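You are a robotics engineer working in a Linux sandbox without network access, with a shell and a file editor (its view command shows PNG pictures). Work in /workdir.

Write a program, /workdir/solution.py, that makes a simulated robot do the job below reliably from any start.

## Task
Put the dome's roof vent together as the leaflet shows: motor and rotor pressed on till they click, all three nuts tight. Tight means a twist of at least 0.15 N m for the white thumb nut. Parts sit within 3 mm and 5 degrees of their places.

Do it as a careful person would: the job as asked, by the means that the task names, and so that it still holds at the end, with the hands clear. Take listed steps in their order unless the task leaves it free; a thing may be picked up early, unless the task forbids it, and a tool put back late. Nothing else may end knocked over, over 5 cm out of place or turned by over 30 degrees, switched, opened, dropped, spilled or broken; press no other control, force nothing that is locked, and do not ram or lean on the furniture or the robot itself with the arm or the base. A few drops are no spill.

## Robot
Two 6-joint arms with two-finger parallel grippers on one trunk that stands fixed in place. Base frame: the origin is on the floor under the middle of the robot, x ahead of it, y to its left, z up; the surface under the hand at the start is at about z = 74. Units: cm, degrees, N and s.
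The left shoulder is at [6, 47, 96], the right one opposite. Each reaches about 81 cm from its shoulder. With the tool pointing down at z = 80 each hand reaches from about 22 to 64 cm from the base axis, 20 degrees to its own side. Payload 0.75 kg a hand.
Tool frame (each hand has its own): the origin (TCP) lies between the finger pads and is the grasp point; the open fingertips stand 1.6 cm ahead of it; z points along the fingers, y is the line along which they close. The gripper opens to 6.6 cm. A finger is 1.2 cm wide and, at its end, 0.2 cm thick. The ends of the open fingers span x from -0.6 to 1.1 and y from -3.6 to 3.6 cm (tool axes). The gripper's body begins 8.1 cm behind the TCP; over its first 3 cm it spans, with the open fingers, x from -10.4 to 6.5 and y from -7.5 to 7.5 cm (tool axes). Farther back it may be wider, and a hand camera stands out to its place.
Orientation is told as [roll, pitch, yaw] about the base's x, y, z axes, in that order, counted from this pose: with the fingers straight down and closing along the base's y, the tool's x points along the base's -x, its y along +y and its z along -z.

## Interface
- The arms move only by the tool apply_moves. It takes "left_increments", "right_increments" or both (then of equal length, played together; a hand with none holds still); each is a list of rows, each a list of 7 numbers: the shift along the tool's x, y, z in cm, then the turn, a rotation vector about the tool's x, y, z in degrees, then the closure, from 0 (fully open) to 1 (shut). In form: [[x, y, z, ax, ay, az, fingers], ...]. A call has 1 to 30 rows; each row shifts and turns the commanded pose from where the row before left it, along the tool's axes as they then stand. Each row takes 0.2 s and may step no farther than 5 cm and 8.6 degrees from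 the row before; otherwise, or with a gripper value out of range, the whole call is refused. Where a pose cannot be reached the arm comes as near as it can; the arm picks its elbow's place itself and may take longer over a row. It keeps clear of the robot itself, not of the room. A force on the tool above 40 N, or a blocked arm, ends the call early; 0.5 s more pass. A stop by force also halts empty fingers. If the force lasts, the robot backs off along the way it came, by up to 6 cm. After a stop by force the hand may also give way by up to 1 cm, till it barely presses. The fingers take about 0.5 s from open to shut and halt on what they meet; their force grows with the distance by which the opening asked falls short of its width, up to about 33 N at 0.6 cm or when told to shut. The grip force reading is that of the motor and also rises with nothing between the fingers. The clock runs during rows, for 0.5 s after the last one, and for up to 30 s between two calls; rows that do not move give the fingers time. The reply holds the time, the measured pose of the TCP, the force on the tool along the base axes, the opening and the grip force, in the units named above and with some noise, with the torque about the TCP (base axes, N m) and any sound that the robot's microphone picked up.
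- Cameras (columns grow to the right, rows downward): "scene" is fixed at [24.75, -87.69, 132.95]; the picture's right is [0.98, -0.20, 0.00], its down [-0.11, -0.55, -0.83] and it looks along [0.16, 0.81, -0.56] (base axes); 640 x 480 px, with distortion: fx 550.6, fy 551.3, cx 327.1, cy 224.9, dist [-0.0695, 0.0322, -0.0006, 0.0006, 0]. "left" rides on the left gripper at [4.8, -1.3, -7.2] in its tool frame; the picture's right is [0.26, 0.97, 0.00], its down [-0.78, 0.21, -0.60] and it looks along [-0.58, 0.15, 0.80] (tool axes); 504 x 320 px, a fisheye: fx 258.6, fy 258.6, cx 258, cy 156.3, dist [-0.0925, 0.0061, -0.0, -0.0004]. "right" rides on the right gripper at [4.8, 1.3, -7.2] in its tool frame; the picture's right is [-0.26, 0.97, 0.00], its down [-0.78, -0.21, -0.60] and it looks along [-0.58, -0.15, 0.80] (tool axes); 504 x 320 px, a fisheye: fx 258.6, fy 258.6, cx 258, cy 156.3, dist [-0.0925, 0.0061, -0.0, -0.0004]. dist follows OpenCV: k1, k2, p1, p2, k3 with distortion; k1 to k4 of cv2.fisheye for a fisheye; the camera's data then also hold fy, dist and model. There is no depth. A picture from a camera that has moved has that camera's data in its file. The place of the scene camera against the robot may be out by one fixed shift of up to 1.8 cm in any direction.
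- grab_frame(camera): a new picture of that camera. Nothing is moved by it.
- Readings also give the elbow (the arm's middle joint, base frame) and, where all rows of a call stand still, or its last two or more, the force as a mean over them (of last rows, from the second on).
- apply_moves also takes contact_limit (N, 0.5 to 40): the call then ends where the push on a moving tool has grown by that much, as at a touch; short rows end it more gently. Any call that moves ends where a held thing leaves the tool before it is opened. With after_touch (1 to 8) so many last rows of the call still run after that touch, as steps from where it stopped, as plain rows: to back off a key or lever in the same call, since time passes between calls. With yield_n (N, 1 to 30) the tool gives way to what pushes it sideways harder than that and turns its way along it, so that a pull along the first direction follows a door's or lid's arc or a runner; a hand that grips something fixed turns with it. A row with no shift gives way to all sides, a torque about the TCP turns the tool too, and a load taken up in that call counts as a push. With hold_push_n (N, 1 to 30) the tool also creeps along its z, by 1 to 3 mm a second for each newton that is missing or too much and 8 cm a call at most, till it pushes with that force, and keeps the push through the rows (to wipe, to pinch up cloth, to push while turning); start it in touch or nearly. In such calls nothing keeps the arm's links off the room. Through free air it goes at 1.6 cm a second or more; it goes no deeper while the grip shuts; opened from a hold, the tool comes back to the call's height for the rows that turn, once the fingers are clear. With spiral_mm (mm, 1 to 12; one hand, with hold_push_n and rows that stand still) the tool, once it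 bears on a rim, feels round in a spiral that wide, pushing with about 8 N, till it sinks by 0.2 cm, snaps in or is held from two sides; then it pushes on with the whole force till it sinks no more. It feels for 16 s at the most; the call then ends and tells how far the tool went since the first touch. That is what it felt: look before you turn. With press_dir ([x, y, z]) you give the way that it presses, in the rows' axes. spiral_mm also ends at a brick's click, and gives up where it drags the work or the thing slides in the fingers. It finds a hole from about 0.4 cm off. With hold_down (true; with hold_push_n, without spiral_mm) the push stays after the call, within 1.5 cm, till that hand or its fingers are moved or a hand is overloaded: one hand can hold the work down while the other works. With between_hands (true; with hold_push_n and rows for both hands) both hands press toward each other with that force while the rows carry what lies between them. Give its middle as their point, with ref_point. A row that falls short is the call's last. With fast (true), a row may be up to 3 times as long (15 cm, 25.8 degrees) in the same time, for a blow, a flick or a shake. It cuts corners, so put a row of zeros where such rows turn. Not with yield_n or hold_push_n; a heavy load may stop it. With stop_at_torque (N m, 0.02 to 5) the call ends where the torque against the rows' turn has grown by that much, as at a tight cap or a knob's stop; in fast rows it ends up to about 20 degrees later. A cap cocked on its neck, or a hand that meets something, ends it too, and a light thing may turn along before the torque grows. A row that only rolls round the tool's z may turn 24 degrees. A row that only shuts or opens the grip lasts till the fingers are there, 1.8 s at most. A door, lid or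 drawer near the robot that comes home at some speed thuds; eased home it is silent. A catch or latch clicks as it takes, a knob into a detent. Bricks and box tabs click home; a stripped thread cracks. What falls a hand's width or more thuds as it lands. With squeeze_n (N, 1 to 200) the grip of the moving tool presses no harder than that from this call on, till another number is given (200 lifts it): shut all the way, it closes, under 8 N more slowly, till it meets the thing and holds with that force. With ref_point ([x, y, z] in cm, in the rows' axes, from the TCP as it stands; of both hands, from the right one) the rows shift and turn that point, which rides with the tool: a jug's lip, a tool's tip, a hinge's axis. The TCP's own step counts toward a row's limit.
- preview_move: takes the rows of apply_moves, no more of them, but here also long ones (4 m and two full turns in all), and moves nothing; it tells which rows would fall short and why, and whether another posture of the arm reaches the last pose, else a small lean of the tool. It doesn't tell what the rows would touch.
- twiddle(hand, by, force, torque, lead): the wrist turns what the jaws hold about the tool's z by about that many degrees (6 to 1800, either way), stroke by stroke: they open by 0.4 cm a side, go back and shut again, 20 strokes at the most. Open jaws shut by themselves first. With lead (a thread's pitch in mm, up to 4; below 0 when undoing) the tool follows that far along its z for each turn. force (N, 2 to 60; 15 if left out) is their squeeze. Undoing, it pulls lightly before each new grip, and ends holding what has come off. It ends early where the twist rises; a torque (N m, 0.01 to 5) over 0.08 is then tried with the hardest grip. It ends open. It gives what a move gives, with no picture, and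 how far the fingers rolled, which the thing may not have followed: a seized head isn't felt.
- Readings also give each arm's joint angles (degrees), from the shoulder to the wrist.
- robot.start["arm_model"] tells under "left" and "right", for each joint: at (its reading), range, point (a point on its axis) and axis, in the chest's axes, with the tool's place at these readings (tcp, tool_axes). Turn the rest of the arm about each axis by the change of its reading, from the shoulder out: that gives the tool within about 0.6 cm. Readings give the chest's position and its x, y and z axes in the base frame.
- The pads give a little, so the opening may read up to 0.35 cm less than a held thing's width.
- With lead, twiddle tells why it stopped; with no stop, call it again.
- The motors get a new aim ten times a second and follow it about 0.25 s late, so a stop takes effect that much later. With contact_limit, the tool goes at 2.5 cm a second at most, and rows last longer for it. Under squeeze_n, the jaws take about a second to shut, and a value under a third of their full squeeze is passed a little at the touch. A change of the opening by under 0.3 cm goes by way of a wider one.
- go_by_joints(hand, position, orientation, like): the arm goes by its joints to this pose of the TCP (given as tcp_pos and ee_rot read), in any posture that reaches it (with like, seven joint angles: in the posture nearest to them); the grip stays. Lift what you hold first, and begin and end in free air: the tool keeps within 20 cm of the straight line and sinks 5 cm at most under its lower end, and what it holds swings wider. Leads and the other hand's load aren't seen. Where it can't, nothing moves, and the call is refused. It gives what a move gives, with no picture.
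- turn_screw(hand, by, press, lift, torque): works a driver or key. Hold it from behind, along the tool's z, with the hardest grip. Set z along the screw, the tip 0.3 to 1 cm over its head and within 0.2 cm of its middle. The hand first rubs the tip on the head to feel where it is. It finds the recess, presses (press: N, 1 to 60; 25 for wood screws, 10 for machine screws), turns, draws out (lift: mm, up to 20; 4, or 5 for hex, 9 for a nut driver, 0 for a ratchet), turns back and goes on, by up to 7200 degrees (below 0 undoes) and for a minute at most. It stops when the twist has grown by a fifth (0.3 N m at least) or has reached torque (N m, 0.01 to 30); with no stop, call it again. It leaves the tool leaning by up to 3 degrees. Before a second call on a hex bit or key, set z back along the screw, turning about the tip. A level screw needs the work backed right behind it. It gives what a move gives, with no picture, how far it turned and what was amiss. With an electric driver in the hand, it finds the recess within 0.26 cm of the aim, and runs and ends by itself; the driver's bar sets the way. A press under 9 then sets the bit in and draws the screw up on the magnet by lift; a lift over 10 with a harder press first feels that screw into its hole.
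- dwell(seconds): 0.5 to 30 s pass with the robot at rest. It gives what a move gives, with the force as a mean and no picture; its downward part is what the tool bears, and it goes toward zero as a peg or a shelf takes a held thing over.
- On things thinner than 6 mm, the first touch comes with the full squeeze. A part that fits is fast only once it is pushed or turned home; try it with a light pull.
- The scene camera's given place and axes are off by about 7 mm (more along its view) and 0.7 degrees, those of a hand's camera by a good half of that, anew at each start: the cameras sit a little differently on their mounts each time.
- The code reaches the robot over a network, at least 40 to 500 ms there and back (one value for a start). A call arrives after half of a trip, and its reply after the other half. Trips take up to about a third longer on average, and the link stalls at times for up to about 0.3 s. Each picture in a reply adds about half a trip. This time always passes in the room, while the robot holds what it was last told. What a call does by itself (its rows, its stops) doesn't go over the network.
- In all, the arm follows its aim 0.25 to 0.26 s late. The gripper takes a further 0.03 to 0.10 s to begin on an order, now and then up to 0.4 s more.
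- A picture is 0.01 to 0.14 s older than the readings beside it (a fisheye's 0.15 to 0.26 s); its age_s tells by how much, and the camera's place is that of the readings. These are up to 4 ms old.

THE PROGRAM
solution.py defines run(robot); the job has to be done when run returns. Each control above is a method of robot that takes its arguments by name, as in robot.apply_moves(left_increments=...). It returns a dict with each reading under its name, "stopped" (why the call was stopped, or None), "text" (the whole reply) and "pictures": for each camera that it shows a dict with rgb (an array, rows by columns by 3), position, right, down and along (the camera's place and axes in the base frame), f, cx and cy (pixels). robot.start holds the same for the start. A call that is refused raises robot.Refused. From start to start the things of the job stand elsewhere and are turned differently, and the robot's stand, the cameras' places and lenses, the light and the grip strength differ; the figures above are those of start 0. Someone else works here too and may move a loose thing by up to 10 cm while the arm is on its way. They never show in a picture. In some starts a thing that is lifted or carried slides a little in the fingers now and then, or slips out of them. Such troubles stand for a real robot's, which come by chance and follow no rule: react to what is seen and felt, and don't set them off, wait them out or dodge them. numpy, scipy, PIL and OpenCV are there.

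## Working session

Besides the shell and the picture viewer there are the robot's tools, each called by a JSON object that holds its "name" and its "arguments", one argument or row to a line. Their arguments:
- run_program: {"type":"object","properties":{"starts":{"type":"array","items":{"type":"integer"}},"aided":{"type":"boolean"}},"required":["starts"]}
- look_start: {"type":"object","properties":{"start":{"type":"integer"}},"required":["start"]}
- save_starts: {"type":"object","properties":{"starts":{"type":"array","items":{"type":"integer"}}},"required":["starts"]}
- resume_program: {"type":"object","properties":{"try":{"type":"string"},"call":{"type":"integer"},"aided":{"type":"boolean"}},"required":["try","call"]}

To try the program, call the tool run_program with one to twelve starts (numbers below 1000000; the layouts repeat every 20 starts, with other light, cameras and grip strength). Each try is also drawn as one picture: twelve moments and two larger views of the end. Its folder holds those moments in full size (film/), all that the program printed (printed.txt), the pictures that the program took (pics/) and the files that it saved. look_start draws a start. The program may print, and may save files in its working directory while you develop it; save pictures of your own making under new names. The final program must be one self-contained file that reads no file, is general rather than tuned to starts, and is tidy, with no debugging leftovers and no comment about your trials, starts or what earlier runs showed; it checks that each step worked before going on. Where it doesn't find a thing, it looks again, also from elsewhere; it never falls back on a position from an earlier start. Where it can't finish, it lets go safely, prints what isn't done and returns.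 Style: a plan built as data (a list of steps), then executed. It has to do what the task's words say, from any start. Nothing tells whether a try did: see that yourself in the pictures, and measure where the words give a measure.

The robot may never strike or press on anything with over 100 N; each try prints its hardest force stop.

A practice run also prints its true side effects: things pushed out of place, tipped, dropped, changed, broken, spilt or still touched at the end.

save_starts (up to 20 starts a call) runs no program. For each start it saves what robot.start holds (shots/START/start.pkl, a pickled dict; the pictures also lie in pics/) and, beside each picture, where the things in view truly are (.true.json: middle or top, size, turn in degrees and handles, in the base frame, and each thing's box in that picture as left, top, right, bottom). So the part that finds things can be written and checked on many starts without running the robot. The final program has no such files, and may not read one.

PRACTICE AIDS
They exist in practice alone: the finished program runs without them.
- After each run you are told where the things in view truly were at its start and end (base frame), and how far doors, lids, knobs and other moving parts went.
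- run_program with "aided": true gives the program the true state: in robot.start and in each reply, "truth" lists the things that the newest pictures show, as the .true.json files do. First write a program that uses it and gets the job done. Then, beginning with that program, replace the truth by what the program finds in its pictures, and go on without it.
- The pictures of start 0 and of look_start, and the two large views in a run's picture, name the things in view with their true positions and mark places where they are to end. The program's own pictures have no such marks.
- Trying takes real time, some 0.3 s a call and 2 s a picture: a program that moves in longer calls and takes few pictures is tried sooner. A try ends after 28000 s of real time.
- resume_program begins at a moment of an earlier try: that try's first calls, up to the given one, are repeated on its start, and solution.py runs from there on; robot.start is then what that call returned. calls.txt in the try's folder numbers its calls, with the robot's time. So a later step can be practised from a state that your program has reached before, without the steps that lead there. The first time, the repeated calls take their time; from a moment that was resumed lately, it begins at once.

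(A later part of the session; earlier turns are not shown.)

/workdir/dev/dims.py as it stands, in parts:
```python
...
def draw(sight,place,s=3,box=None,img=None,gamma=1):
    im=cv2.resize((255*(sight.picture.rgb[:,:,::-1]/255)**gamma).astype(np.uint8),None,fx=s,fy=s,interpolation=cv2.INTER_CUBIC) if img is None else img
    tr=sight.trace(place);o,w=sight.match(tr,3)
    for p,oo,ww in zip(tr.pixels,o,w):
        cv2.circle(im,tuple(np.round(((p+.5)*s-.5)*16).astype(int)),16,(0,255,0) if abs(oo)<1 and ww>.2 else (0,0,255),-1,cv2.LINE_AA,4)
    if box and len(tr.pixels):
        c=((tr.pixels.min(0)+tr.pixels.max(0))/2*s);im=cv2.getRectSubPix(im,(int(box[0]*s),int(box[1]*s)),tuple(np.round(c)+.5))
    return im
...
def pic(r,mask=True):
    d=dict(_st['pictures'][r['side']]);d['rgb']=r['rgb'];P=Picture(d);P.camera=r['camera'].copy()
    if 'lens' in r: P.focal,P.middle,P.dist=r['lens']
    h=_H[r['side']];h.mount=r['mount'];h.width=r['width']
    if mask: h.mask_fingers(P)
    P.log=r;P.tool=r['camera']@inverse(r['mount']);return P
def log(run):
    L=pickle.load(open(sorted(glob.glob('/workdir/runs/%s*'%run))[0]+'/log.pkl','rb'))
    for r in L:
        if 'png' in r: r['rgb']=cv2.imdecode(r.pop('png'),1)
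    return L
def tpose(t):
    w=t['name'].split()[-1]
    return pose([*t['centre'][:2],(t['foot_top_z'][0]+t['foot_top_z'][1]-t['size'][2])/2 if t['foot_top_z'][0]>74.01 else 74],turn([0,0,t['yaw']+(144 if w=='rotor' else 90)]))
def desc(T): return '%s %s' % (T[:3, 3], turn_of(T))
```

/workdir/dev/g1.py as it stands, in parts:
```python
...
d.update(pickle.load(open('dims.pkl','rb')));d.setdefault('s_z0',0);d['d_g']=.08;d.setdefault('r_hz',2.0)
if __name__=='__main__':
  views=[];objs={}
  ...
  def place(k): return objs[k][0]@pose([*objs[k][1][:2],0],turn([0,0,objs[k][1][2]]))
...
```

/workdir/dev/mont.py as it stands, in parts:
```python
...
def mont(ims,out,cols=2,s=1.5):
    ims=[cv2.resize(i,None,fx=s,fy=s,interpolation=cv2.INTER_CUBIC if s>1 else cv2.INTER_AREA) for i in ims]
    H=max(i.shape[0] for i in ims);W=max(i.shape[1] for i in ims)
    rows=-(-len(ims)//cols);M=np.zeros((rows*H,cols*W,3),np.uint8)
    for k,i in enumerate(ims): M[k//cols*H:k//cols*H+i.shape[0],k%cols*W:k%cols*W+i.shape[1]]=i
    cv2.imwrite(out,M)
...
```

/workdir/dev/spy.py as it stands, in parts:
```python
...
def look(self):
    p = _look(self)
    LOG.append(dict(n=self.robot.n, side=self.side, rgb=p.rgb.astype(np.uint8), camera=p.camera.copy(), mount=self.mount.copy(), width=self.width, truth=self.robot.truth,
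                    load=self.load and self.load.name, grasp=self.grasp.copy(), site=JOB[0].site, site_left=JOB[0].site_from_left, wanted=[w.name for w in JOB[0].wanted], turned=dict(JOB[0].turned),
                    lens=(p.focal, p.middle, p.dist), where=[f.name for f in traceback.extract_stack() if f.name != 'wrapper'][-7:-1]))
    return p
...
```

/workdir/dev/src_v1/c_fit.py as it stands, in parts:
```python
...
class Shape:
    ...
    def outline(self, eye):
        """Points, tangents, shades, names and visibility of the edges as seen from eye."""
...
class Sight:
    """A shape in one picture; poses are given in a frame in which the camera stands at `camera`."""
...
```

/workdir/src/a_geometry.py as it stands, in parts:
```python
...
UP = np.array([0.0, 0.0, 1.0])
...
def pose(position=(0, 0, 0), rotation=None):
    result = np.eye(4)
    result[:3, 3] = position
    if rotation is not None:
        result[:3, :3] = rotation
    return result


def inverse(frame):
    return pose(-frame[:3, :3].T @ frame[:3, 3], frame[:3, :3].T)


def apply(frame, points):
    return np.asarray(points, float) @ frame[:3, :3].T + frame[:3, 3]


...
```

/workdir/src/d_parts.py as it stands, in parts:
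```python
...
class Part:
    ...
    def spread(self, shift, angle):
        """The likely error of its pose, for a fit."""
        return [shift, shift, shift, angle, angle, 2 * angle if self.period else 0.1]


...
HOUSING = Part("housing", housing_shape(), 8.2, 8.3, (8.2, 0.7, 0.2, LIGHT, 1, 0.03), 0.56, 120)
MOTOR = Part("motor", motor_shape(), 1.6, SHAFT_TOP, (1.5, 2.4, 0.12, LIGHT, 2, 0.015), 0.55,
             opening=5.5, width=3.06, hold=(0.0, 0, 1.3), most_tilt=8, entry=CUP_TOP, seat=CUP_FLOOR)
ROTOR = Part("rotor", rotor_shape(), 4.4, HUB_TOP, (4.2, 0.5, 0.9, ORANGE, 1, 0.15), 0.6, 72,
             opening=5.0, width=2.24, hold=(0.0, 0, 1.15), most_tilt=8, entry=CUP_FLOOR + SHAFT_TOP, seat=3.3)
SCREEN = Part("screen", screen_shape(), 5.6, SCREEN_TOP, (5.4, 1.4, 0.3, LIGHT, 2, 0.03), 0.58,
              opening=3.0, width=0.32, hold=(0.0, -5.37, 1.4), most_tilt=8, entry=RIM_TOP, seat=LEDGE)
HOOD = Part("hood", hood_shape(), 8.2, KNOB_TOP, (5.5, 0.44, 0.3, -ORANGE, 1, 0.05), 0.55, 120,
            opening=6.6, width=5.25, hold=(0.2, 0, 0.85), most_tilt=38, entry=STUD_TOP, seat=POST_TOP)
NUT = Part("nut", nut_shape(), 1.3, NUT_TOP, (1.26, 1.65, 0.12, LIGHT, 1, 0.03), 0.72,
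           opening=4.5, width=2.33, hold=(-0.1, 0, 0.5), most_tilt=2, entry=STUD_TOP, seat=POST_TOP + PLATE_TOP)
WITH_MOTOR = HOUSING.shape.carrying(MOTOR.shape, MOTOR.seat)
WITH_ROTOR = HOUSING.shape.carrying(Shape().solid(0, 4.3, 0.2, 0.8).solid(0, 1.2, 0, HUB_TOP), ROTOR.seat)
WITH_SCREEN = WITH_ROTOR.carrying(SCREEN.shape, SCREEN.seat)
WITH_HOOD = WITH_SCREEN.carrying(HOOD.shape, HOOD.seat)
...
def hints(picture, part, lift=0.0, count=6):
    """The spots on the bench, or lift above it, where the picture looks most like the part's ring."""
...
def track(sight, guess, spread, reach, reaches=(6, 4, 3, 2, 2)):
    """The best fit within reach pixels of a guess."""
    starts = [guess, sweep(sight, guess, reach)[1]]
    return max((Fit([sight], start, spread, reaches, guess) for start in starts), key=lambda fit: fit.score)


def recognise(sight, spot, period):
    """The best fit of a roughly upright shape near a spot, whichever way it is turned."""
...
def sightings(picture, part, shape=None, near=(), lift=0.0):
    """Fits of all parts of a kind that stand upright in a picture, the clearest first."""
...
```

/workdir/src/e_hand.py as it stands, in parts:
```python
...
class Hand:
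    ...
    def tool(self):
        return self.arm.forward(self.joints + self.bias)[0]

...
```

```bash
cd /workdir/dev; cat dims.py show.py data.py t12.py all.py common.py; ls ../runs/022_start0 ../runs/022_start0/pics | head -30
```

```text
from common import *
def draw(sight,place,s=3,box=None,img=None,gamma=1):
    im=cv2.resize((255*(sight.picture.rgb[:,:,::-1]/255)**gamma).astype(np.uint8),None,fx=s,fy=s,interpolation=cv2.INTER_CUBIC) if img is None else img
    tr=sight.trace(place);o,w=sight.match(tr,3)
    for p,oo,ww in zip(tr.pixels,o,w):
        cv2.circle(im,tuple(np.round(((p+.5)*s-.5)*16).astype(int)),16,(0,255,0) if abs(oo)<1 and ww>.2 else (0,0,255),-1,cv2.LINE_AA,4)
    if box and len(tr.pixels):
        c=((tr.pixels.min(0)+tr.pixels.max(0))/2*s);im=cv2.getRectSubPix(im,(int(box[0]*s),int(box[1]*s)),tuple(np.round(c)+.5))
    return im
def bundle(make,d,free,pics,places,spread,iters=(4,3,2,2,2,2),covers=None,sig=0.3,exp=None):
    """dims + poses"""
    d0=dict(d);exp=exp or list(places)
    for reach in iters:
        n=len(free);N=np.eye(n)/sig**2;b=-np.array([d[k]-d0[k] for k in free])/sig**2;keep=[]
        shapes=[make({**d,k:d[k]+.01}) for k in free];sh=make(d);sc=[]
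        for i,P in enumerate(pics):
            S=Sight(P,sh,covers=covers[i] if covers else ())
            f=Fit([S],places[i],spread,(reach,),expected=exp[i]);places[i]=f.place;sc.append(f.score)
            J,o,w,_=f.measure([S],reach);tr=S.trace(f.place);eye=inverse(tr.to_camera)[:3,3]
            D=np.array([np.sum((P.project(apply(tr.to_camera,s2.outline(eye)[0][tr.index]))-tr.pixels)*tr.left,1)/.01 for s2 in shapes]).T
            w=w/(1+(o/(.5*reach))**2)**2
            A=J.T@(J*w[:,None])+np.diag(1/np.array(spread,float)**2);B=J.T@(D*w[:,None])
            dr=inverse(exp[i])@f.place;dr=np.r_[dr[:3,3],turn_of(dr)]
            N+=D.T@(D*w[:,None])-B.T@np.linalg.solve(A,B);b+=D.T@(w*o)-B.T@np.linalg.solve(A,J.T@(w*o)-dr/np.array(spread,float)**2)
        x=np.linalg.solve(N,b)
        for k,v in zip(free,x): d[k]+=v
    print({k:(round(float(d[k]),3),round(float(e),3)) for k,e in zip(free,np.sqrt(np.diag(np.linalg.inv(N))))},np.round(sc,2))
    return d
def darkmask(P):
    m=(cv2.GaussianBlur(P.rgb.max(2),(0,0),1.5)<48).astype(np.uint8)
    n,l=cv2.connectedComponents(m);m=np.isin(l,[k for k in np.unique(l[-1]) if k])
    P.usable[cv2.dilate(m.astype(np.uint8),np.ones((9,9)))>0]=0
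    return P

_st=pickle.load(open('/workdir/shots/0/start.pkl','rb'))
class _R: start=_st
_H={s:Hand(_R,s) for s in ('left','right')}
def pic(r,mask=True):
    d=dict(_st['pictures'][r['side']]);d['rgb']=r['rgb'];P=Picture(d);P.camera=r['camera'].copy()
    if 'lens' in r: P.focal,P.middle,P.dist=r['lens']
    h=_H[r['side']];h.mount=r['mount'];h.width=r['width']
    if mask: h.mask_fingers(P)
    P.log=r;P.tool=r['camera']@inverse(r['mount']);return P
def log(run):
    L=pickle.load(open(sorted(glob.glob('/workdir/runs/%s*'%run))[0]+'/log.pkl','rb'))
    for r in L:
        if 'png' in r: r['rgb']=cv2.imdecode(r.pop('png'),1)
    return L
def tpose(t):
    w=t['name'].split()[-1]
    return pose([*t['centre'][:2],(t['foot_top_z'][0]+t['foot_top_z'][1]-t['size'][2])/2 if t['foot_top_z'][0]>74.01 else 74],turn([0,0,t['yaw']+(144 if w=='rotor' else 90)]))
def desc(T): return '%s %s' % (T[:3, 3], turn_of(T))
from dims import *
# show.py run idx,idx,... scale cols [x0,y0,x1,y1]
L=log(sys.argv[1])
box=list(map(int,sys.argv[5].split(','))) if len(sys.argv)>5 else [0,0,504,320]
ims=[]
for a in sys.argv[2].split(','):
    r=[r for r in L if r['n']>=int(a[1:])][0] if a[0]=='n' else L[int(a)]
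    im=(255*(r['rgb'][box[1]:box[3],box[0]:box[2],::-1]/255.)**.75).astype(np.uint8).copy();cv2.putText(im,str(r['n']),(2,12),0,.4,(0,255,255));ims.append(im)
mont(ims,'/workdir/pics/b.png',int(sys.argv[4]),float(sys.argv[3]))
from dims import *
import dims,os
def survey_set():
    if os.path.exists('/tmp/sv.pkl'): return pickle.load(open('/tmp/sv.pkl','rb'))
    out=[]
    for run in sorted(glob.glob('/workdir/runs/021*')):
        for r in pickle.load(open(run+'/log.pkl','rb')):
            if 'rgb' in r: r['tag']=run[-2:]+'/%d'%r['n'];out.append(r)
    for n in range(20):
        class R: start=pickle.load(open('/workdir/shots/%d/start.pkl'%n,'rb'))
        for s in('left','right'):
            h=Hand(R,s);h.calibrate([R.start['pictures'][s]])
            out.append(dict(side=s,rgb=R.start['pictures'][s]['rgb'],camera=h.tool@h.mount,mount=h.mount,width=h.width,truth=json.load(open('/workdir/shots/%d/pics/000_%s.true.json'%(n,s)))['things'],tag='%d%s'%(n,s[0]),n=0))
    pickle.dump(out,open('/tmp/sv.pkl','wb'));return out
from data import *
import time
D=survey_set()
for part in [globals()[a] for a in sys.argv[1:]]:
    good=[];bad=[];t0=time.time()
    for r in D:
        P=pic(r);c=P.camera[:3,3];S=Sight(P,part.shape)
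        for spot in hints(P,part,count=6 if part.radius<2 else 3):
            f=recognise(S,spot,part.period)
            full=part.shape.outline(apply(inverse(f.place),c))[-1].sum();vis=f.count/max(full,1)
            near=min([t for t in r['truth'] if 'foot_top_z' in t],key=lambda t:norm(unit(f.place[:3,3]-c)-unit(tpose(t)[:3,3]-c)));g=tpose(near);d=norm(unit(f.place[:3,3]-c)-unit(g[:3,3]-c))
            rec=(round(f.score,2),r['tag'],round(float(vis),1),int(norm(c-f.place[:3,3])),round(float(f.place[2,3]-74),1),round(f.share('hole'),1))
            if vis<.6: continue
            if part.name in near['name'] and d<.11: good.append(rec+(int(wrap(bearing(f.place[:3,0])-bearing(g[:3,0]),part.period or 1)),))
            else: bad.append(rec+(near['name'][-5:] if d<.11 else f.place[:2,3].round().tolist(),))
    print(part.name,len(good),np.percentile([a[0] for a in good],[0,10,50,90]),round(time.time()-t0));print(' low',sorted(good)[:8]);print(' yaw',[a for a in good if abs(a[-1])>8]);print(' bad',sorted(bad)[::-1][:8])
from dataclasses import dataclass

import cv2
import numpy as np
from scipy.spatial.transform import Rotation

UP = np.array([0.0, 0.0, 1.0])
FINGERS_DOWN = np.diag([-1.0, 1.0, -1.0])


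# ---------------------------------------------------------------- geometry

def turn(vector):
    """Rotation matrix of a rotation vector in degrees."""
    return Rotation.from_rotvec(np.radians(np.asarray(vector, float))).as_matrix()


def turn_of(matrix):
    """Rotation vector, in degrees, of a rotation matrix."""
    return Rotation.from_matrix(matrix[:3, :3]).as_rotvec(degrees=True)


def pose(position=(0, 0, 0), rotation=None):
    result = np.eye(4)
    result[:3, 3] = position
    if rotation is not None:
        result[:3, :3] = rotation
    return result


def inverse(frame):
    return pose(-frame[:3, :3].T @ frame[:3, 3], frame[:3, :3].T)


def apply(frame, points):
    return np.asarray(points, float) @ frame[:3, :3].T + frame[:3, 3]


def norm(vectors):
    return np.linalg.norm(vectors, axis=-1)


def unit(vectors):
    return vectors / np.maximum(norm(vectors), 1e-9)[..., None]


def wrap(angle, period=360.0):
    return (angle + period / 2) % period - period / 2


def bearing(vector):
    return float(np.degrees(np.arctan2(vector[1], vector[0])))


def heading(angle):
    return np.array([np.cos(np.radians(angle)), np.sin(np.radians(angle)), 0.0])


def swing(source, target):
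    """The shortest rotation that takes one unit vector to another."""
    axis = np.cross(source, target)
    return turn(unit(axis) * np.degrees(np.arctan2(norm(axis), source @ target)))


def lean_of(frame):
    """Angle between a frame's z axis and the z axis it is given in."""
    return float(np.degrees(np.arccos(np.clip(frame[2, 2], -1, 1))))


def hand_axes(yaw, tilt=0.0):
    """Tool axes with the fingers down, raised by tilt towards the direction yaw."""
    return turn([0, 0, yaw]) @ turn([0, -tilt, 0]) @ FINGERS_DOWN


# ---------------------------------------------------------------- pictures

class Picture:
    """One picture with its lens, its camera's pose and a mask of usable pixels."""

    def __init__(self, data):
        self.rgb = np.asarray(data["rgb"]).astype(np.float32)
        self.smooth, self.blurred = (cv2.GaussianBlur(self.rgb, (0, 0), width) for width in (0.6, 1.2))
        self.focal = np.array([data["f"], data.get("fy", data["f"])], float)
        self.middle = np.array([data["cx"], data["cy"]], float)
        self.dist = np.array(data.get("dist", np.zeros(5)), float)
        self.fisheye = data.get("model") == "fisheye"
        axes = np.column_stack([data["right"], data["down"], data["along"]])
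        self.camera = pose(data["position"], Rotation.from_matrix(axes).as_matrix())
        rows, columns = np.indices(self.rgb.shape[:2])
        self.usable = np.ones(rows.shape, np.uint8)
        if self.fisheye:
            self.usable[np.hypot(columns - self.middle[0], rows - self.middle[1]) > 0.985 * self.focal[0]] = 0

    def project(self, points):
        """Pixels of points given in the camera's frame."""
        flat, depth, k = points[..., :2], points[..., 2], self.dist
        if self.fisheye:
            radius = np.maximum(norm(flat), 1e-9)
            angle = np.minimum(np.arctan2(radius, depth), 1.6)
            a2 = angle ** 2
            bent = flat * (angle * (1 + a2 * (k[0] + a2 * (k[1] + a2 * (k[2] + a2 * k[3])))) / radius)[..., None]
        else:
            flat = flat / np.maximum(depth, 1e-3)[..., None]
            x, y = flat[..., 0], flat[..., 1]
            r2 = x * x + y * y
            gain = 1 + r2 * (k[0] + r2 * (k[1] + r2 * k[4]))
            bent = np.stack([x * gain + 2 * k[2] * x * y + k[3] * (r2 + 2 * x * x),
                             y * gain + 2 * k[3] * x * y + k[2] * (r2 + 2 * y * y)], -1)
        return bent * self.focal + self.middle

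    def ray(self, pixel):
        """Unit vector, in the camera's frame, through a pixel."""
        matrix = np.array([[self.focal[0], 0, self.middle[0]], [0, self.focal[1], self.middle[1]], [0, 0, 1]])
        undistort = cv2.fisheye.undistortPoints if self.fisheye else cv2.undistortPoints
        flat = undistort(np.array(pixel, float).reshape(1, 1, 2), matrix, self.dist)
        return unit(np.append(flat.ravel(), 1.0))

    def shows(self, pixels):
        return sample(self.usable, pixels, cv2.INTER_NEAREST, cv2.BORDER_CONSTANT) > 0


def sample(image, pixels, mode=cv2.INTER_LINEAR, border=cv2.BORDER_REPLICATE):
    """Values of an image at an array of pixels."""
    flat = pixels.reshape(-1, 2).astype(np.float32)
    padded = np.zeros((len(flat) // 1024 + 1, 1024, 2), np.float32)
    padded.reshape(-1, 2)[:len(flat)] = flat
    values = cv2.remap(image, padded, None, mode, borderMode=border)
    return values.reshape((-1,) + image.shape[2:])[:len(flat)].reshape(pixels.shape[:-1] + image.shape[2:])


# ---------------------------------------------------------------- outlines and their fit to pictures

class Shape:
    """The edges of a part made of upright round pieces, and the solids that hide them.

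    An edge's shade is +1 where it is lighter on its left (inside, for a ring), -1 where
    it is darker there and 0 where that depends on the light.
    """

    def __init__(self):
        self.edges, self.solids = [], []

    def ring(self, radius, z, shade=0, side=0, at=(0, 0), count=48, name=""):
        """A level circle; side +1 keeps the half that faces the camera, -1 the other."""
        angles = (np.arange(count) + 0.5) * 2 * np.pi / count
        outward = np.column_stack([np.cos(angles), np.sin(angles), np.zeros(count)])
        points = outward * radius + [at[0], at[1], z]
        tangents = np.cross(UP, outward)

        def trace(eye):
            facing = np.sum(outward * (eye - points), 1)
            return points, tangents, facing * side >= 0
        self.edges.append((trace, shade, name))
        return self

    def wall(self, radius, low, high, shade=0, at=(0, 0), count=5, name=""):
        """The two upright borders of a cylinder."""
        heights = np.tile(np.linspace(low, high, count), 2)
        hands = np.repeat([1.0, -1.0], count)

        def trace(eye):
            towards = eye[:2] - at[:2]
            angles = np.arctan2(towards[1], towards[0]) + hands * np.arccos(radius / max(norm(towards), radius))
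            points = np.column_stack([at[0] + radius * np.cos(angles), at[1] + radius * np.sin(angles), heights])
            return points, hands[:, None] * UP, np.full(2 * count, norm(towards) > radius + 0.15 * (eye[2] - high))
        self.edges.append((trace, shade, name))
        return self

    def line(self, start, end, shade=0, count=5, name=""):
        start, end = np.array(start, float), np.array(end, float)
        points = start + ((np.arange(count) + 0.5) / count)[:, None] * (end - start)
        tangents = np.tile(unit(end - start), (count, 1))
        self.edges.append((lambda eye: (points, tangents, np.ones(count, bool)), shade, name))
        return self

    def solid(self, inner, outer, low, high, at=(0, 0)):
        self.solids.append((np.array(at[:2], float), inner, outer, low, high))
        return self

    def carrying(self, other, z):
        """A new shape: this one with another standing at height z on its axis."""
        def raised(trace):
            def moved(eye):
                points, tangents, shown = trace(eye - z * UP)
                return points + z * UP, tangents, shown
            return moved
        both = Shape()
        both.edges = self.edges + [(raised(trace), shade, name) for trace, shade, name in other.edges]
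        both.solids = self.solids + [(*solid[:3], solid[3] + z, solid[4] + z) for solid in other.solids]
        return both

    def hides(self, points, eye, margin=-0.04):
        """Which points lie behind the solids, these grown by margin."""
        hidden = np.zeros(len(points), bool)
        way = eye - points
        rise = np.where(np.abs(way[:, 2]) < 1e-6, 1e-6, way[:, 2])
        for at, inner, outer, low, high in self.solids:
            ends = np.sort([(low - margin - points[:, 2]) / rise, (high + margin - points[:, 2]) / rise], 0).clip(0, 1)
            offset = points[:, :2] - at
            closest = (-np.sum(offset * way[:, :2], 1) / np.maximum(np.sum(way[:, :2] ** 2, 1), 1e-9)).clip(*ends)
            least, first, last = (norm(offset + way[:, :2] * part[:, None]) for part in (closest, *ends))
            hidden |= (ends[1] > ends[0]) & (least < outer + margin) & (np.maximum(first, last) > inner - margin)
        return hidden

    def outline(self, eye):
        """Points, tangents, shades, names and visibility of the edges as seen from eye."""
        traces = [trace(eye) for trace, _, _ in self.edges]
        points, tangents, shown = (np.concatenate(column) for column in zip(*traces))
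        sizes = [len(trace[0]) for trace in traces]
        shades = np.repeat([edge[1] for edge in self.edges], sizes)
        names = np.repeat([edge[2] for edge in self.edges], sizes)
        return points, tangents, shades, names, shown & ~self.hides(points, eye)


class Sight:
    """A shape in one picture; poses are given in a frame in which the camera stands at `camera`."""

    def __init__(self, picture, shape, camera=None, covers=()):
        self.picture, self.shape, self.covers = picture, shape, covers
< truncated lines 311-502 >
...tor_shape(), 1.6, SHAFT_TOP, (1.5, 2.4, 0.12, LIGHT, 2, 0.015),
             opening=5.5, width=3.06, hold=(0.0, 0, 1.3), most_tilt=8, entry=CUP_TOP, seat=CUP_FLOOR)
ROTOR = Part("rotor", rotor_shape(), 4.4, HUB_TOP, (4.2, 0.5, 0.9, ORANGE, 1, 0.15), 72,
             opening=5.0, width=2.24, hold=(0.0, 0, 1.15), most_tilt=8, entry=CUP_FLOOR + SHAFT_TOP, seat=3.3)
SCREEN = Part("screen", screen_shape(), 5.6, SCREEN_TOP, (5.4, 1.4, 0.3, LIGHT, 2, 0.03),
              opening=3.0, width=0.32, hold=(0.0, -5.37, 1.4), most_tilt=8, entry=RIM_TOP, seat=LEDGE)
HOOD = Part("hood", hood_shape(), 8.2, KNOB_TOP, (5.5, 0.44, 0.3, -ORANGE, 1, 0.05), 120,
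            opening=6.6, width=5.25, hold=(0.2, 0, 0.85), most_tilt=38, entry=STUD_TOP, seat=POST_TOP)
NUT = Part("nut", nut_shape(), 1.3, NUT_TOP, (1.26, 1.65, 0.12, LIGHT, 1, 0.03),
           opening=4.5, width=2.33, hold=(-0.25, 0, 0.45), entry=STUD_TOP, seat=POST_TOP + PLATE_TOP)

WITH_MOTOR = HOUSING.shape.carrying(MOTOR.shape, MOTOR.seat)
WITH_ROTOR = HOUSING.shape.carrying(Shape().solid(0, 4.3, 0.2, 0.8).solid(0, 1.2, 0, HUB_TOP), ROTOR.seat)
WITH_SCREEN = WITH_ROTOR.carrying(SCREEN.shape, SCREEN.seat)
WITH_HOOD = WITH_SCREEN.carrying(HOOD.shape, HOOD.seat)


# ---------------------------------------------------------------- finding parts

TABLE = 74.0
CELL = 0.2
BENCH = np.stack(np.meshgrid(np.arange(18, 68, CELL), np.arange(-54, 26, CELL), [TABLE]), -1)[:, :, 0]


def hints(picture, part, lift=0.0, count=6):
    """The spots on the bench, or lift above it, where the picture looks most like the part's ring."""
    radius, z, blur, tint, sidedness, faint = part.mark
    pixels = picture.project(apply(inverse(picture.camera), BENCH + (lift + z) * UP))
    flat = cv2.GaussianBlur(np.log(sample(picture.smooth, pixels) + 25) @ tint, (0, 0), blur / CELL)
    along_y, along_x = np.gradient(flat * blur / CELL)
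    slope = along_x + 1j * along_y
    field = (slope / np.hypot(np.abs(slope), faint)) ** sidedness * picture.shows(pixels)
    steps = CELL * np.arange(-int(1.5 * radius / CELL), int(1.5 * radius / CELL) + 1)
    inward = -steps - 1j * steps[:, None]
    ring = np.exp(-0.5 * ((np.abs(inward) - radius) / (0.08 + 0.025 * radius)) ** 2)
    kernel = ring * np.exp(1j * sidedness * np.angle(inward)) / ring.sum()
    score = sum(cv2.filter2D(half(field), -1, half(kernel), borderType=cv2.BORDER_CONSTANT) for half in (np.real, np.imag))
    spots = []
    while len(spots) < count and score.max() > 0.25:
        spots.append(BENCH[np.unravel_index(score.argmax(), score.shape)])
        score[norm(BENCH - spots[-1]) < max(2.0, 0.5 * radius)] = 0
    return [spot + lift * UP for spot in spots]


def track(sight, guess, spread, reach):
    """The best fit within reach pixels of a guess."""
    starts = [guess, sweep(sight, guess, reach)[1]] if reach else [guess]
    return max((Fit([sight], start, spread, expected=guess) for start in starts), key=lambda fit: fit.score)


def recognise(sight, spot, period):
    """The best fit of a roughly upright shape near a spot, whichever way it is turned."""
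    _, centred = sweep(sight, pose(spot), 12)
    turned = [centred @ pose(rotation=turn([0, 0, yaw])) for yaw in np.arange(-period / 2, period / 2, 5)] or [centred]
    starts = sorted((sweep(sight, place, 4) for place in turned), key=lambda found: -found[0])[:8]
    spread = [2, 2, 0.4, 2, 2, 10 if period else 0.1]
    return max((Fit([sight], start, spread) for _, start in starts), key=lambda fit: fit.score)


# ---------------------------------------------------------------- the hands

FULL_WIDTH = 6.6
FINGER_TIP = 1.6
WRIST_LENGTH = 20.0
USUAL_LAG = np.array([[-0.2, -1.7, -0.45, -0.3, -0.35, -0.3], [0.2, 0.2, 0.55, 0.3, 0.3, 0.3]])
FINGER_HULLS = [  # x, distance outward from the pad, z
    [(-0.12, 0, 1.6), (0.86, 0, 1.6), (0.86, 0.22, 1.6), (-1.3, 0.32, -1.7), (1.51, 0.32, -1.7), (1.51, 1.65, -1.7)],
    [(-1.3, 0.32, -1.7), (1.51, 0.32, -1.7), (1.51, 1.65, -1.7), (-2.3, 0.6, -4.4), (2.05, 0.6, -4.4), (2.05, 2.8, -4.4)],
    [(-2.3, 0.6, -4.4), (2.5, 0.65, -4.4), (2.52, 2.8, -4.25), (3.0, 0.7, -5.3), (3.0, 2.9, -5.3),
     (-2.9, 0.6, -7.0), (2.0, 0.6, -7.5), (2.0, 4.0, -7.0), (-2.9, 4.0, -7.0)],
]


def fingers_shape(width):
    shape = Shape()
    for side in (1, -1):
        back_root, back_tip, tip_back, tip_front, front_tip, front_root = (
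            (x, side * (width / 2 + y), z) for x, y, z in (
                (-2.2, 0.57, -4.17), (-0.18, 0.012, 1.43), (0.1, 0, FINGER_TIP), (0.7, 0, FINGER_TIP),
                (0.89, 0.29, 1.43), (1.505, 1.64, -1.67)))
        shape.line(back_root, back_tip, side, 16).line(tip_back, tip_front, side, 6).line(front_tip, front_root, side, 16)
    return shape


def gap(target, frame):
    """Shift (cm) and turn (degrees) from a frame to a target, along the base's axes."""
    return np.concatenate([target[:3, 3] - frame[:3, 3], turn_of(target[:3, :3] @ frame[:3, :3].T)])


def shifted(frame, shift, spin=(0, 0, 0)):
    """The frame moved along, and turned about, the base's axes."""
    return pose(frame[:3, 3] + shift, turn(spin) @ frame[:3, :3])


class Arm:
    """The kinematics of one arm."""

    def __init__(self, model, chest):
        self.live = [index for index, (low, high) in enumerate(model["range"]) if high > low]
        self.rest = np.array(model["at"])[self.live]
        self.limits = np.array(model["range"])[self.live]
        self.points = apply(chest, np.array(model["point"])[self.live])
        self.axes = unit(np.array(model["axis"])[self.live] @ chest[:3, :3].T)
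        self.home = chest @ pose(model["tcp"], Rotation.from_matrix(np.array(model["tool_axes"]).T).as_matrix())
        self.shoulder = self.points[1]

    def forward(self, joints):
        """The tool's pose and its change per degree of each joint."""
        frame, axes, points = np.eye(4), [], []
        rotations = Rotation.from_rotvec(self.axes * np.radians(joints - self.rest)[:, None]).as_matrix()
        for axis, point, rotation in zip(self.axes, self.points, rotations):
            axes.append(frame[:3, :3] @ axis)
            points.append(apply(frame, point))
            frame = frame @ pose(point - rotation @ point, rotation)
        frame = frame @ self.home
        return frame, np.hstack([np.radians(np.cross(axes, frame[:3, 3] - np.array(points))), axes]).T

    def solve(self, target, joints):
        for _ in range(60):
            frame, jacobian = self.forward(joints)
            step = np.linalg.solve(jacobian.T @ jacobian + 1e-5 * np.eye(6), jacobian.T @ gap(target, frame))
            joints = joints + step * min(1, 10 / max(np.abs(step).max(), 1e-9))
            if np.abs(step).max() < 1e-3:
                break
        return joints


class Hand:
    """One arm with its gripper and camera.

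    Its joints truly stand at their readings plus `bias`, and friction leaves each behind its
    command by `lag[0]` when it turns one way and by `lag[1]` the other way. Both are learnt on the go.
    """

    def __init__(self, robot, side):
        start = robot.start
        self.robot, self.side = robot, side
        self.arm = Arm(start["arm_model"][side], pose(start["chest position"], np.array(start["chest axes"]).T))
        self.bias = np.zeros(6)
        self.bias_spread = np.diag([0.5, 1.0, 1.0, 2.0, 2.0, 0.5]) ** 2
        self.lag = USUAL_LAG
        self.take(start)
        self.command = self.arm.forward(self.joints)[0]
        self.closure = float(np.clip(1 - self.width / FULL_WIDTH, 0, 1))
        self.mount = self.given_mount = inverse(self.command) @ Picture(start["pictures"][side]).camera
        self.sounds = []

    def take(self, reply):
        """Notes the readings of a reply."""
        self.reply = reply
        axes = Rotation.from_euler("xyz", reply[self.side + "_ee_rot"], degrees=True).as_matrix() @ FINGERS_DOWN
        joints = np.array(reply[self.side + "_joint angles"])[self.arm.live]
        self.joints = self.arm.solve(pose(reply[self.side + "_tcp_pos"], axes), joints)
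        self.width = reply[self.side + "_width"]
        self.force = np.array(reply[self.side + "_ft_force"])
        self.torque = np.array(reply[self.side + "_torque"])

    @property
    def tool(self):
        return self.arm.forward(self.joints + self.bias)[0]

    def facing(self, point):
        """The direction in which the arm points when it reaches for a point."""
        return bearing(np.asarray(point)[:2] - self.arm.shoulder[:2])

    def look(self):
        """A new picture from the hand's camera, with the fingers masked."""
        picture = Picture(self.call("grab_frame", camera=self.side)["pictures"][self.side])
        self.joints = self.arm.solve(picture.camera @ inverse(self.given_mount), self.joints)
        picture.camera = self.tool @ self.mount
        self.mask_fingers(picture)
        return picture

    def mask_fingers(self, picture):
        mask = np.zeros_like(picture.usable)
        for side in (1, -1):
            for hull in FINGER_HULLS:
                corners = (np.array(hull) + [0, self.width / 2, 0]) * [1, side, 1]
                points = corners + np.linspace(0, 1, 5)[:, None, None, None] * (corners[:, None] - corners)
                pixels = picture.project(apply(inverse(self.mount), points.reshape(-1, 3)))
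                cv2.fillConvexPoly(mask, cv2.convexHull(np.round(pixels).astype(np.int32)), 1)
        picture.usable[cv2.dilate(mask, np.ones((7, 7), np.uint8)) > 0] = 0

    def calibrate(self, pictures):
        """Finds how the camera sits on its mount from the outlines of the open fingers."""
        sights = [Sight(Picture(data), fingers_shape(self.width), self.mount) for data in pictures]
        starts = [sweep(sights[-1], pose(depth * self.mount[:3, 2]), 24) for depth in np.arange(-1.2, 1.3, 0.3)]
        fits = [Fit(sights, start, [0.4, 0.4, 0.4, 0.3, 0.3, 0.3], expected=np.eye(4))
                for _, start in sorted(starts, key=lambda found: -found[0])[:3]]
        best = max(fits, key=lambda fit: fit.score)
        if best.score > 0.75:
            self.mount = inverse(best.place) @ self.mount
        return best.score > 0.75

    def call(self, control, **arguments):
        """Runs one of the robot's controls and notes what it read and heard."""
        reply = getattr(self.robot, control)(**arguments)
        if reply.get("heard"):
            self.sounds.append(str(reply["heard"]))
        if self.side + "_tcp_pos" in reply:
            self.take(reply)
        return reply

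    def send(self, commands, **options):
        """Plays commanded poses as rows; tells whether all of them ran."""
        rows = []
        for command in commands:
            origin, way = self.command, gap(command, self.command)
            rolling = norm(way[:3]) + norm(np.cross(way[3:], origin[:3, 2])) < 1e-6
            count = int(max(norm(way[:3]) / 4.5, norm(way[3:]) / (23.5 if rolling else 8))) + 1
            for index in range(1, count + 1):
                following = shifted(origin, *np.split(way * index / count, 2))
                step = inverse(self.command) @ following
                rows.append(np.round([*step[:3, 3], *turn_of(step), self.closure], 5).tolist())
                self.command = following
        for first in range(0, len(rows), 30):
            if self.call("apply_moves", **{self.side + "_increments": rows[first:first + 30]}, **options)["stopped"]:
                self.command = self.arm.forward(self.joints)[0]
                return False
        return True

    def follow(self, path, free=True, **options):
        """Takes the joints along a path, commanding each ahead of its friction."""
        commands = []
        for before, after in zip([self.joints] + path, path):
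            forward = np.clip((after - before) * len(path) / 0.1 + 0.5, 0, 1)
            commands.append(self.arm.forward(after + self.lag[0] + forward * (self.lag[1] - self.lag[0]))[0])
        if not self.send(commands, **options):
            return False
        if free:
            short = np.clip(path[-1] - self.joints, -1, 1)
            learnt = self.lag + short * (0.1 + 0.2 * np.array([1 - forward, forward]))
            self.lag = np.sort(np.clip(learnt, USUAL_LAG - 1.2, USUAL_LAG + 1.2), 0)
        return True

    def move(self, *targets, step=2.5, **options):
        """Goes in straight lines through the targets, at step cm a row."""
        frame, path = self.tool, [self.joints]
        for target in targets:
            way = gap(target, frame)
            count = int(max(norm(way[:3]) / step, norm(way[3:]) / min(2.5 * step, 6))) + 1
            for index in range(1, count + 1):
                between = shifted(frame, *np.split(way * index / count, 2))
                path.append(self.arm.solve(between, path[-1] + self.bias) - self.bias)
            frame = target
        return self.follow(path[1:], **options)

    def trim(self, target, rise=0.0, rows=1, **options):
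        """Takes up a small sideways miss with the wrist, which sticks less, while the arm only rises or sinks."""
        joints = self.arm.solve(shifted(self.tool, rise * UP), self.joints + self.bias)
        tool, jacobian = self.arm.forward(joints)
        slopes, miss = jacobian[[0, 1, 5], 3:] * [[1], [1], [0.1]], gap(target, tool)[[0, 1, 5]] * [1, 1, 0.1]
        wrist = np.concatenate([np.zeros(3), np.linalg.solve(slopes.T @ slopes + 0.002 * np.eye(3), slopes.T @ miss)])
        return self.follow(list(np.linspace(self.joints, joints - self.bias, rows + 1)[1:] + wrist), **options)

    def settle(self, target, within=0.06, height=0.15, tries=5):
        """Goes to a pose, and again until the readings agree with it."""
        for _ in range(tries):
            miss = gap(target, self.tool)
            if abs(miss[2]) > height or norm(miss[:2]) > 0.3 or norm(miss[3:]) > 1.2:
                self.move(target, step=1.5)
            elif norm(miss[:2]) > within:
                self.trim(target)
            else:
                return True
        return False

    def grip(self, width, squeeze=200):
        """Opens or shuts the fingers to a width."""
        self.closure = float(np.clip(1 - width / FULL_WIDTH, 0, 1))
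        self.send([self.command] * 2, squeeze_n=squeeze)


import sys,pickle,glob,json
sys.path.insert(0,'/workdir/dev')
from mont import mont
import numpy as np
np.set_printoptions(precision=3,suppress=True,linewidth=170)
exec(compile(''.join(open(f).read() for f in sorted(glob.glob('/workdir/src/*.py'))),'/workdir/dev/all.py','exec'))
open('/workdir/dev/all.py','w').write(''.join(open(f).read() for f in sorted(glob.glob('/workdir/src/*.py'))))
../runs/022_start0:
calls.txt
ck0.pkl
ck1.pkl
ck2.pkl
ck3.pkl
ck8.pkl
film
film.png
log.pkl
moves.txt
out.txt
pics
printed.txt
solution.py

../runs/022_start0/pics:
000_left.json
000_left.png
000_right.json
000_right.png
000_scene.json
000_scene.png
004_right.json
004_right.png
006_right.json
006_right.png
009_right.json
009_right.png
011_right.json
```

```bash
cd /workdir/dev; cat > v.py <<'E'
from dims import *
PARTS = {p.name: p for p in (HOUSING, MOTOR, ROTOR, SCREEN, HOOD, NUT)}
def built(r):
    w=r['wanted']
    return WITH_HOOD if 'hood' not in w else WITH_SCREEN if 'screen' not in w else WITH_ROTOR if 'rotor' not in w else WITH_MOTOR if 'motor' not in w else HOUSING.shape
def at(L,n): return [r for r in L if r['n']>=n][0]
def tr(r,w): return [t for t in r['truth'] if w in t['name']]
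if __name__=='__main__':
    ims=[]
    for a in sys.argv[1].split(','):
        if ':' in a: run,a=a.split(':');L=log(run)
        r=at(L,int(a));P=pic(r);cov=[];im=None
        if r['load'] and r['side']=='right':
            p=PARTS[r['load']];cov=[(p.shape,P.tool@r['grasp'])];im=draw(Sight(P,p.shape),P.tool@r['grasp'],2,gamma=.75)
        S=Sight(P,built(r),covers=cov);f=track(S,r['site'] if r['side']=='right' or r['site_left'] is None else r['site_left'],[1,1,.5,1,1,3],24)
        im=draw(S,f.place,2,img=im,gamma=.75);cv2.putText(im,'%d %.2f'%(r['n'],f.score),(4,20),0,.6,(0,255,255));ims.append(im)
    mont(ims,'/workdir/pics/b.png',2,float(sys.argv[2]) if len(sys.argv)>2 else .9)
E
python3 v.py 022_start0:75,143,022_start2:38,32
```

```text
(no output)
```

View /workdir/pics/b.png

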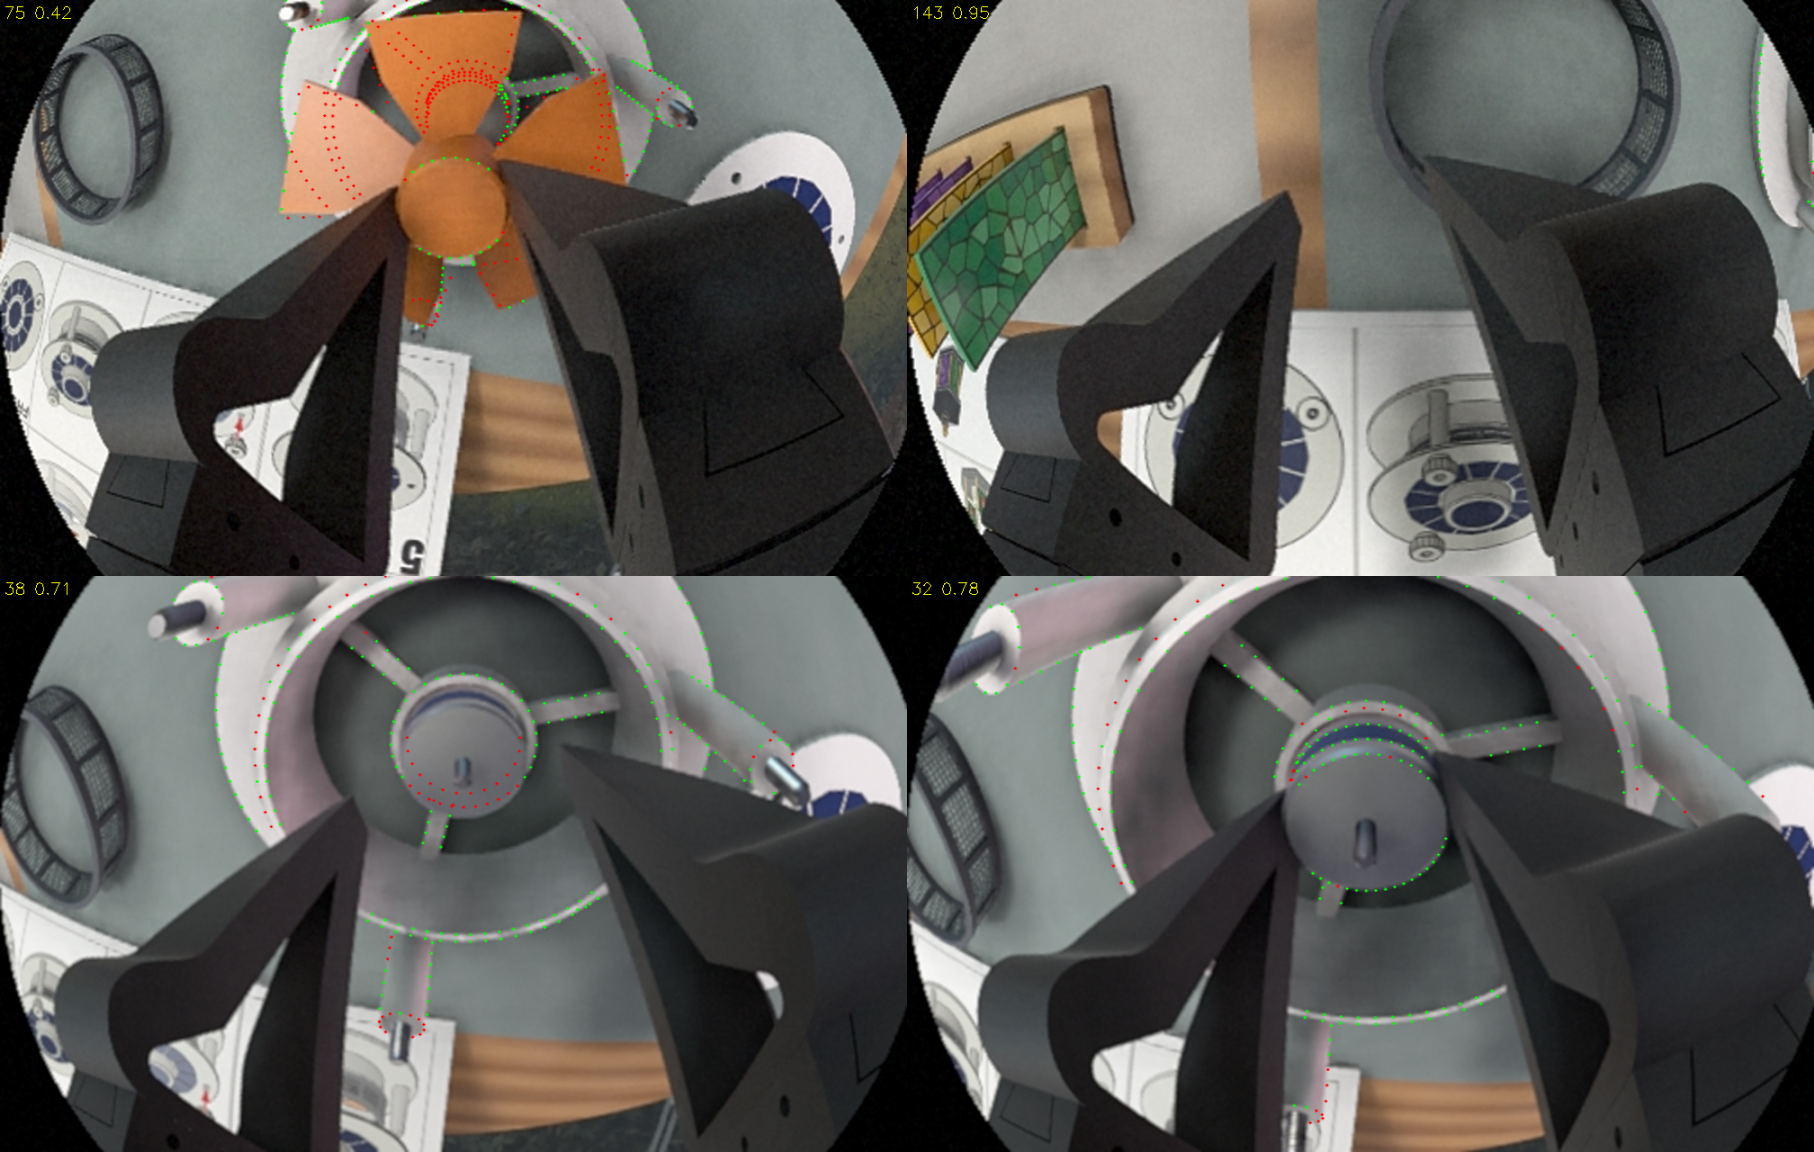

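```bash
cd /workdir/dev; cat > t13.py <<'E'
from v import *
L=log('022_start0');r=at(L,143);P=pic(r);S=Sight(P,SCREEN.shape)
ims=[]
t=tr(r,'screen')[0];print(t['size'],t['foot_top_z'])
for spot in [tpose(t)[:3,3]]+hints(P,SCREEN,0,3):
    f=recognise(S,spot,0);eye=apply(inverse(f.place),P.camera[:3,3]);print(f.score,f.count,SCREEN.shape.outline(eye)[-1].sum(),desc(f.place))
f=recognise(S,tpose(t)[:3,3],0);ims.append(draw(S,f.place,4,(220,160),gamma=.6))
for n in (9,150):
    r=at(L,n);P=pic(r);S=Sight(P,SCREEN.shape);f=sightings(P,SCREEN)[0];eye=apply(inverse(f.place),P.camera[:3,3]);print(f.score,f.count,SCREEN.shape.outline(eye)[-1].sum(),desc(f.place));ims.append(draw(S,f.place,8,(110,80),gamma=.6))
L=log('022_start2');r=at(L,38);P=pic(r);S=Sight(P,MOTOR.shape,covers=[(HOUSING.shape,r['site'])])
f=recognise(S,apply(r['site'],MOTOR.seat*UP),0);print(f.score,f.count,desc(inverse(r['site'])@f.place))
v=track(Sight(P,WITH_MOTOR),r['site'],[1,1,.5,1,1,3],24);print(v.score,desc(inverse(r['site'])@v.place))
S=Sight(P,MOTOR.shape,covers=[(HOUSING.shape,v.place)])
f=track(S,v.place@pose(MOTOR.seat*UP),MOTOR.spread(.5,3),12);print(f.score,f.count,desc(inverse(v.place)@f.place));ims.append(draw(S,f.place,8,(110,80),gamma=.6))
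mont(ims,'/workdir/pics/b.png',2,1)
E
python3 t13.py
```

```text
[11.2, 11.2, 2.8] [74.0, 76.8]
0.8350954057123108 86 192 [ 52.152 -34.375  74.074] [-0.1   -0.142  0.   ]
0.728687406205173 86 190 [ 52.333 -33.928  73.637] [-2.211  1.148  0.006]
0.4753240974315516 90 192 [ 52.197 -34.564  73.706] [ 7.093 -0.46   0.006]
0.2529613304813505 104 191 [ 53.817 -33.745  73.732] [ 0.503 -0.11   0.   ]
0.8329726559132741 179 182 [ 51.646 -36.01   73.225] [-0.49  -1.473  0.001]
0.8900846720927121 93 186 [ 52.291 -35.439  72.982] [-1.389 -1.405 -0.002]
0.46528020658847324 90 [-0.411  0.132  0.83 ] [-0.445 -0.218  6.99 ]
0.7434571037231 [ 0.024 -0.006  0.073] [-0.14   0.046 -0.206]
0.7920363395227566 90 [-0.031 -0.006  0.929] [ 0.011 -0.693 -0.   ]
```

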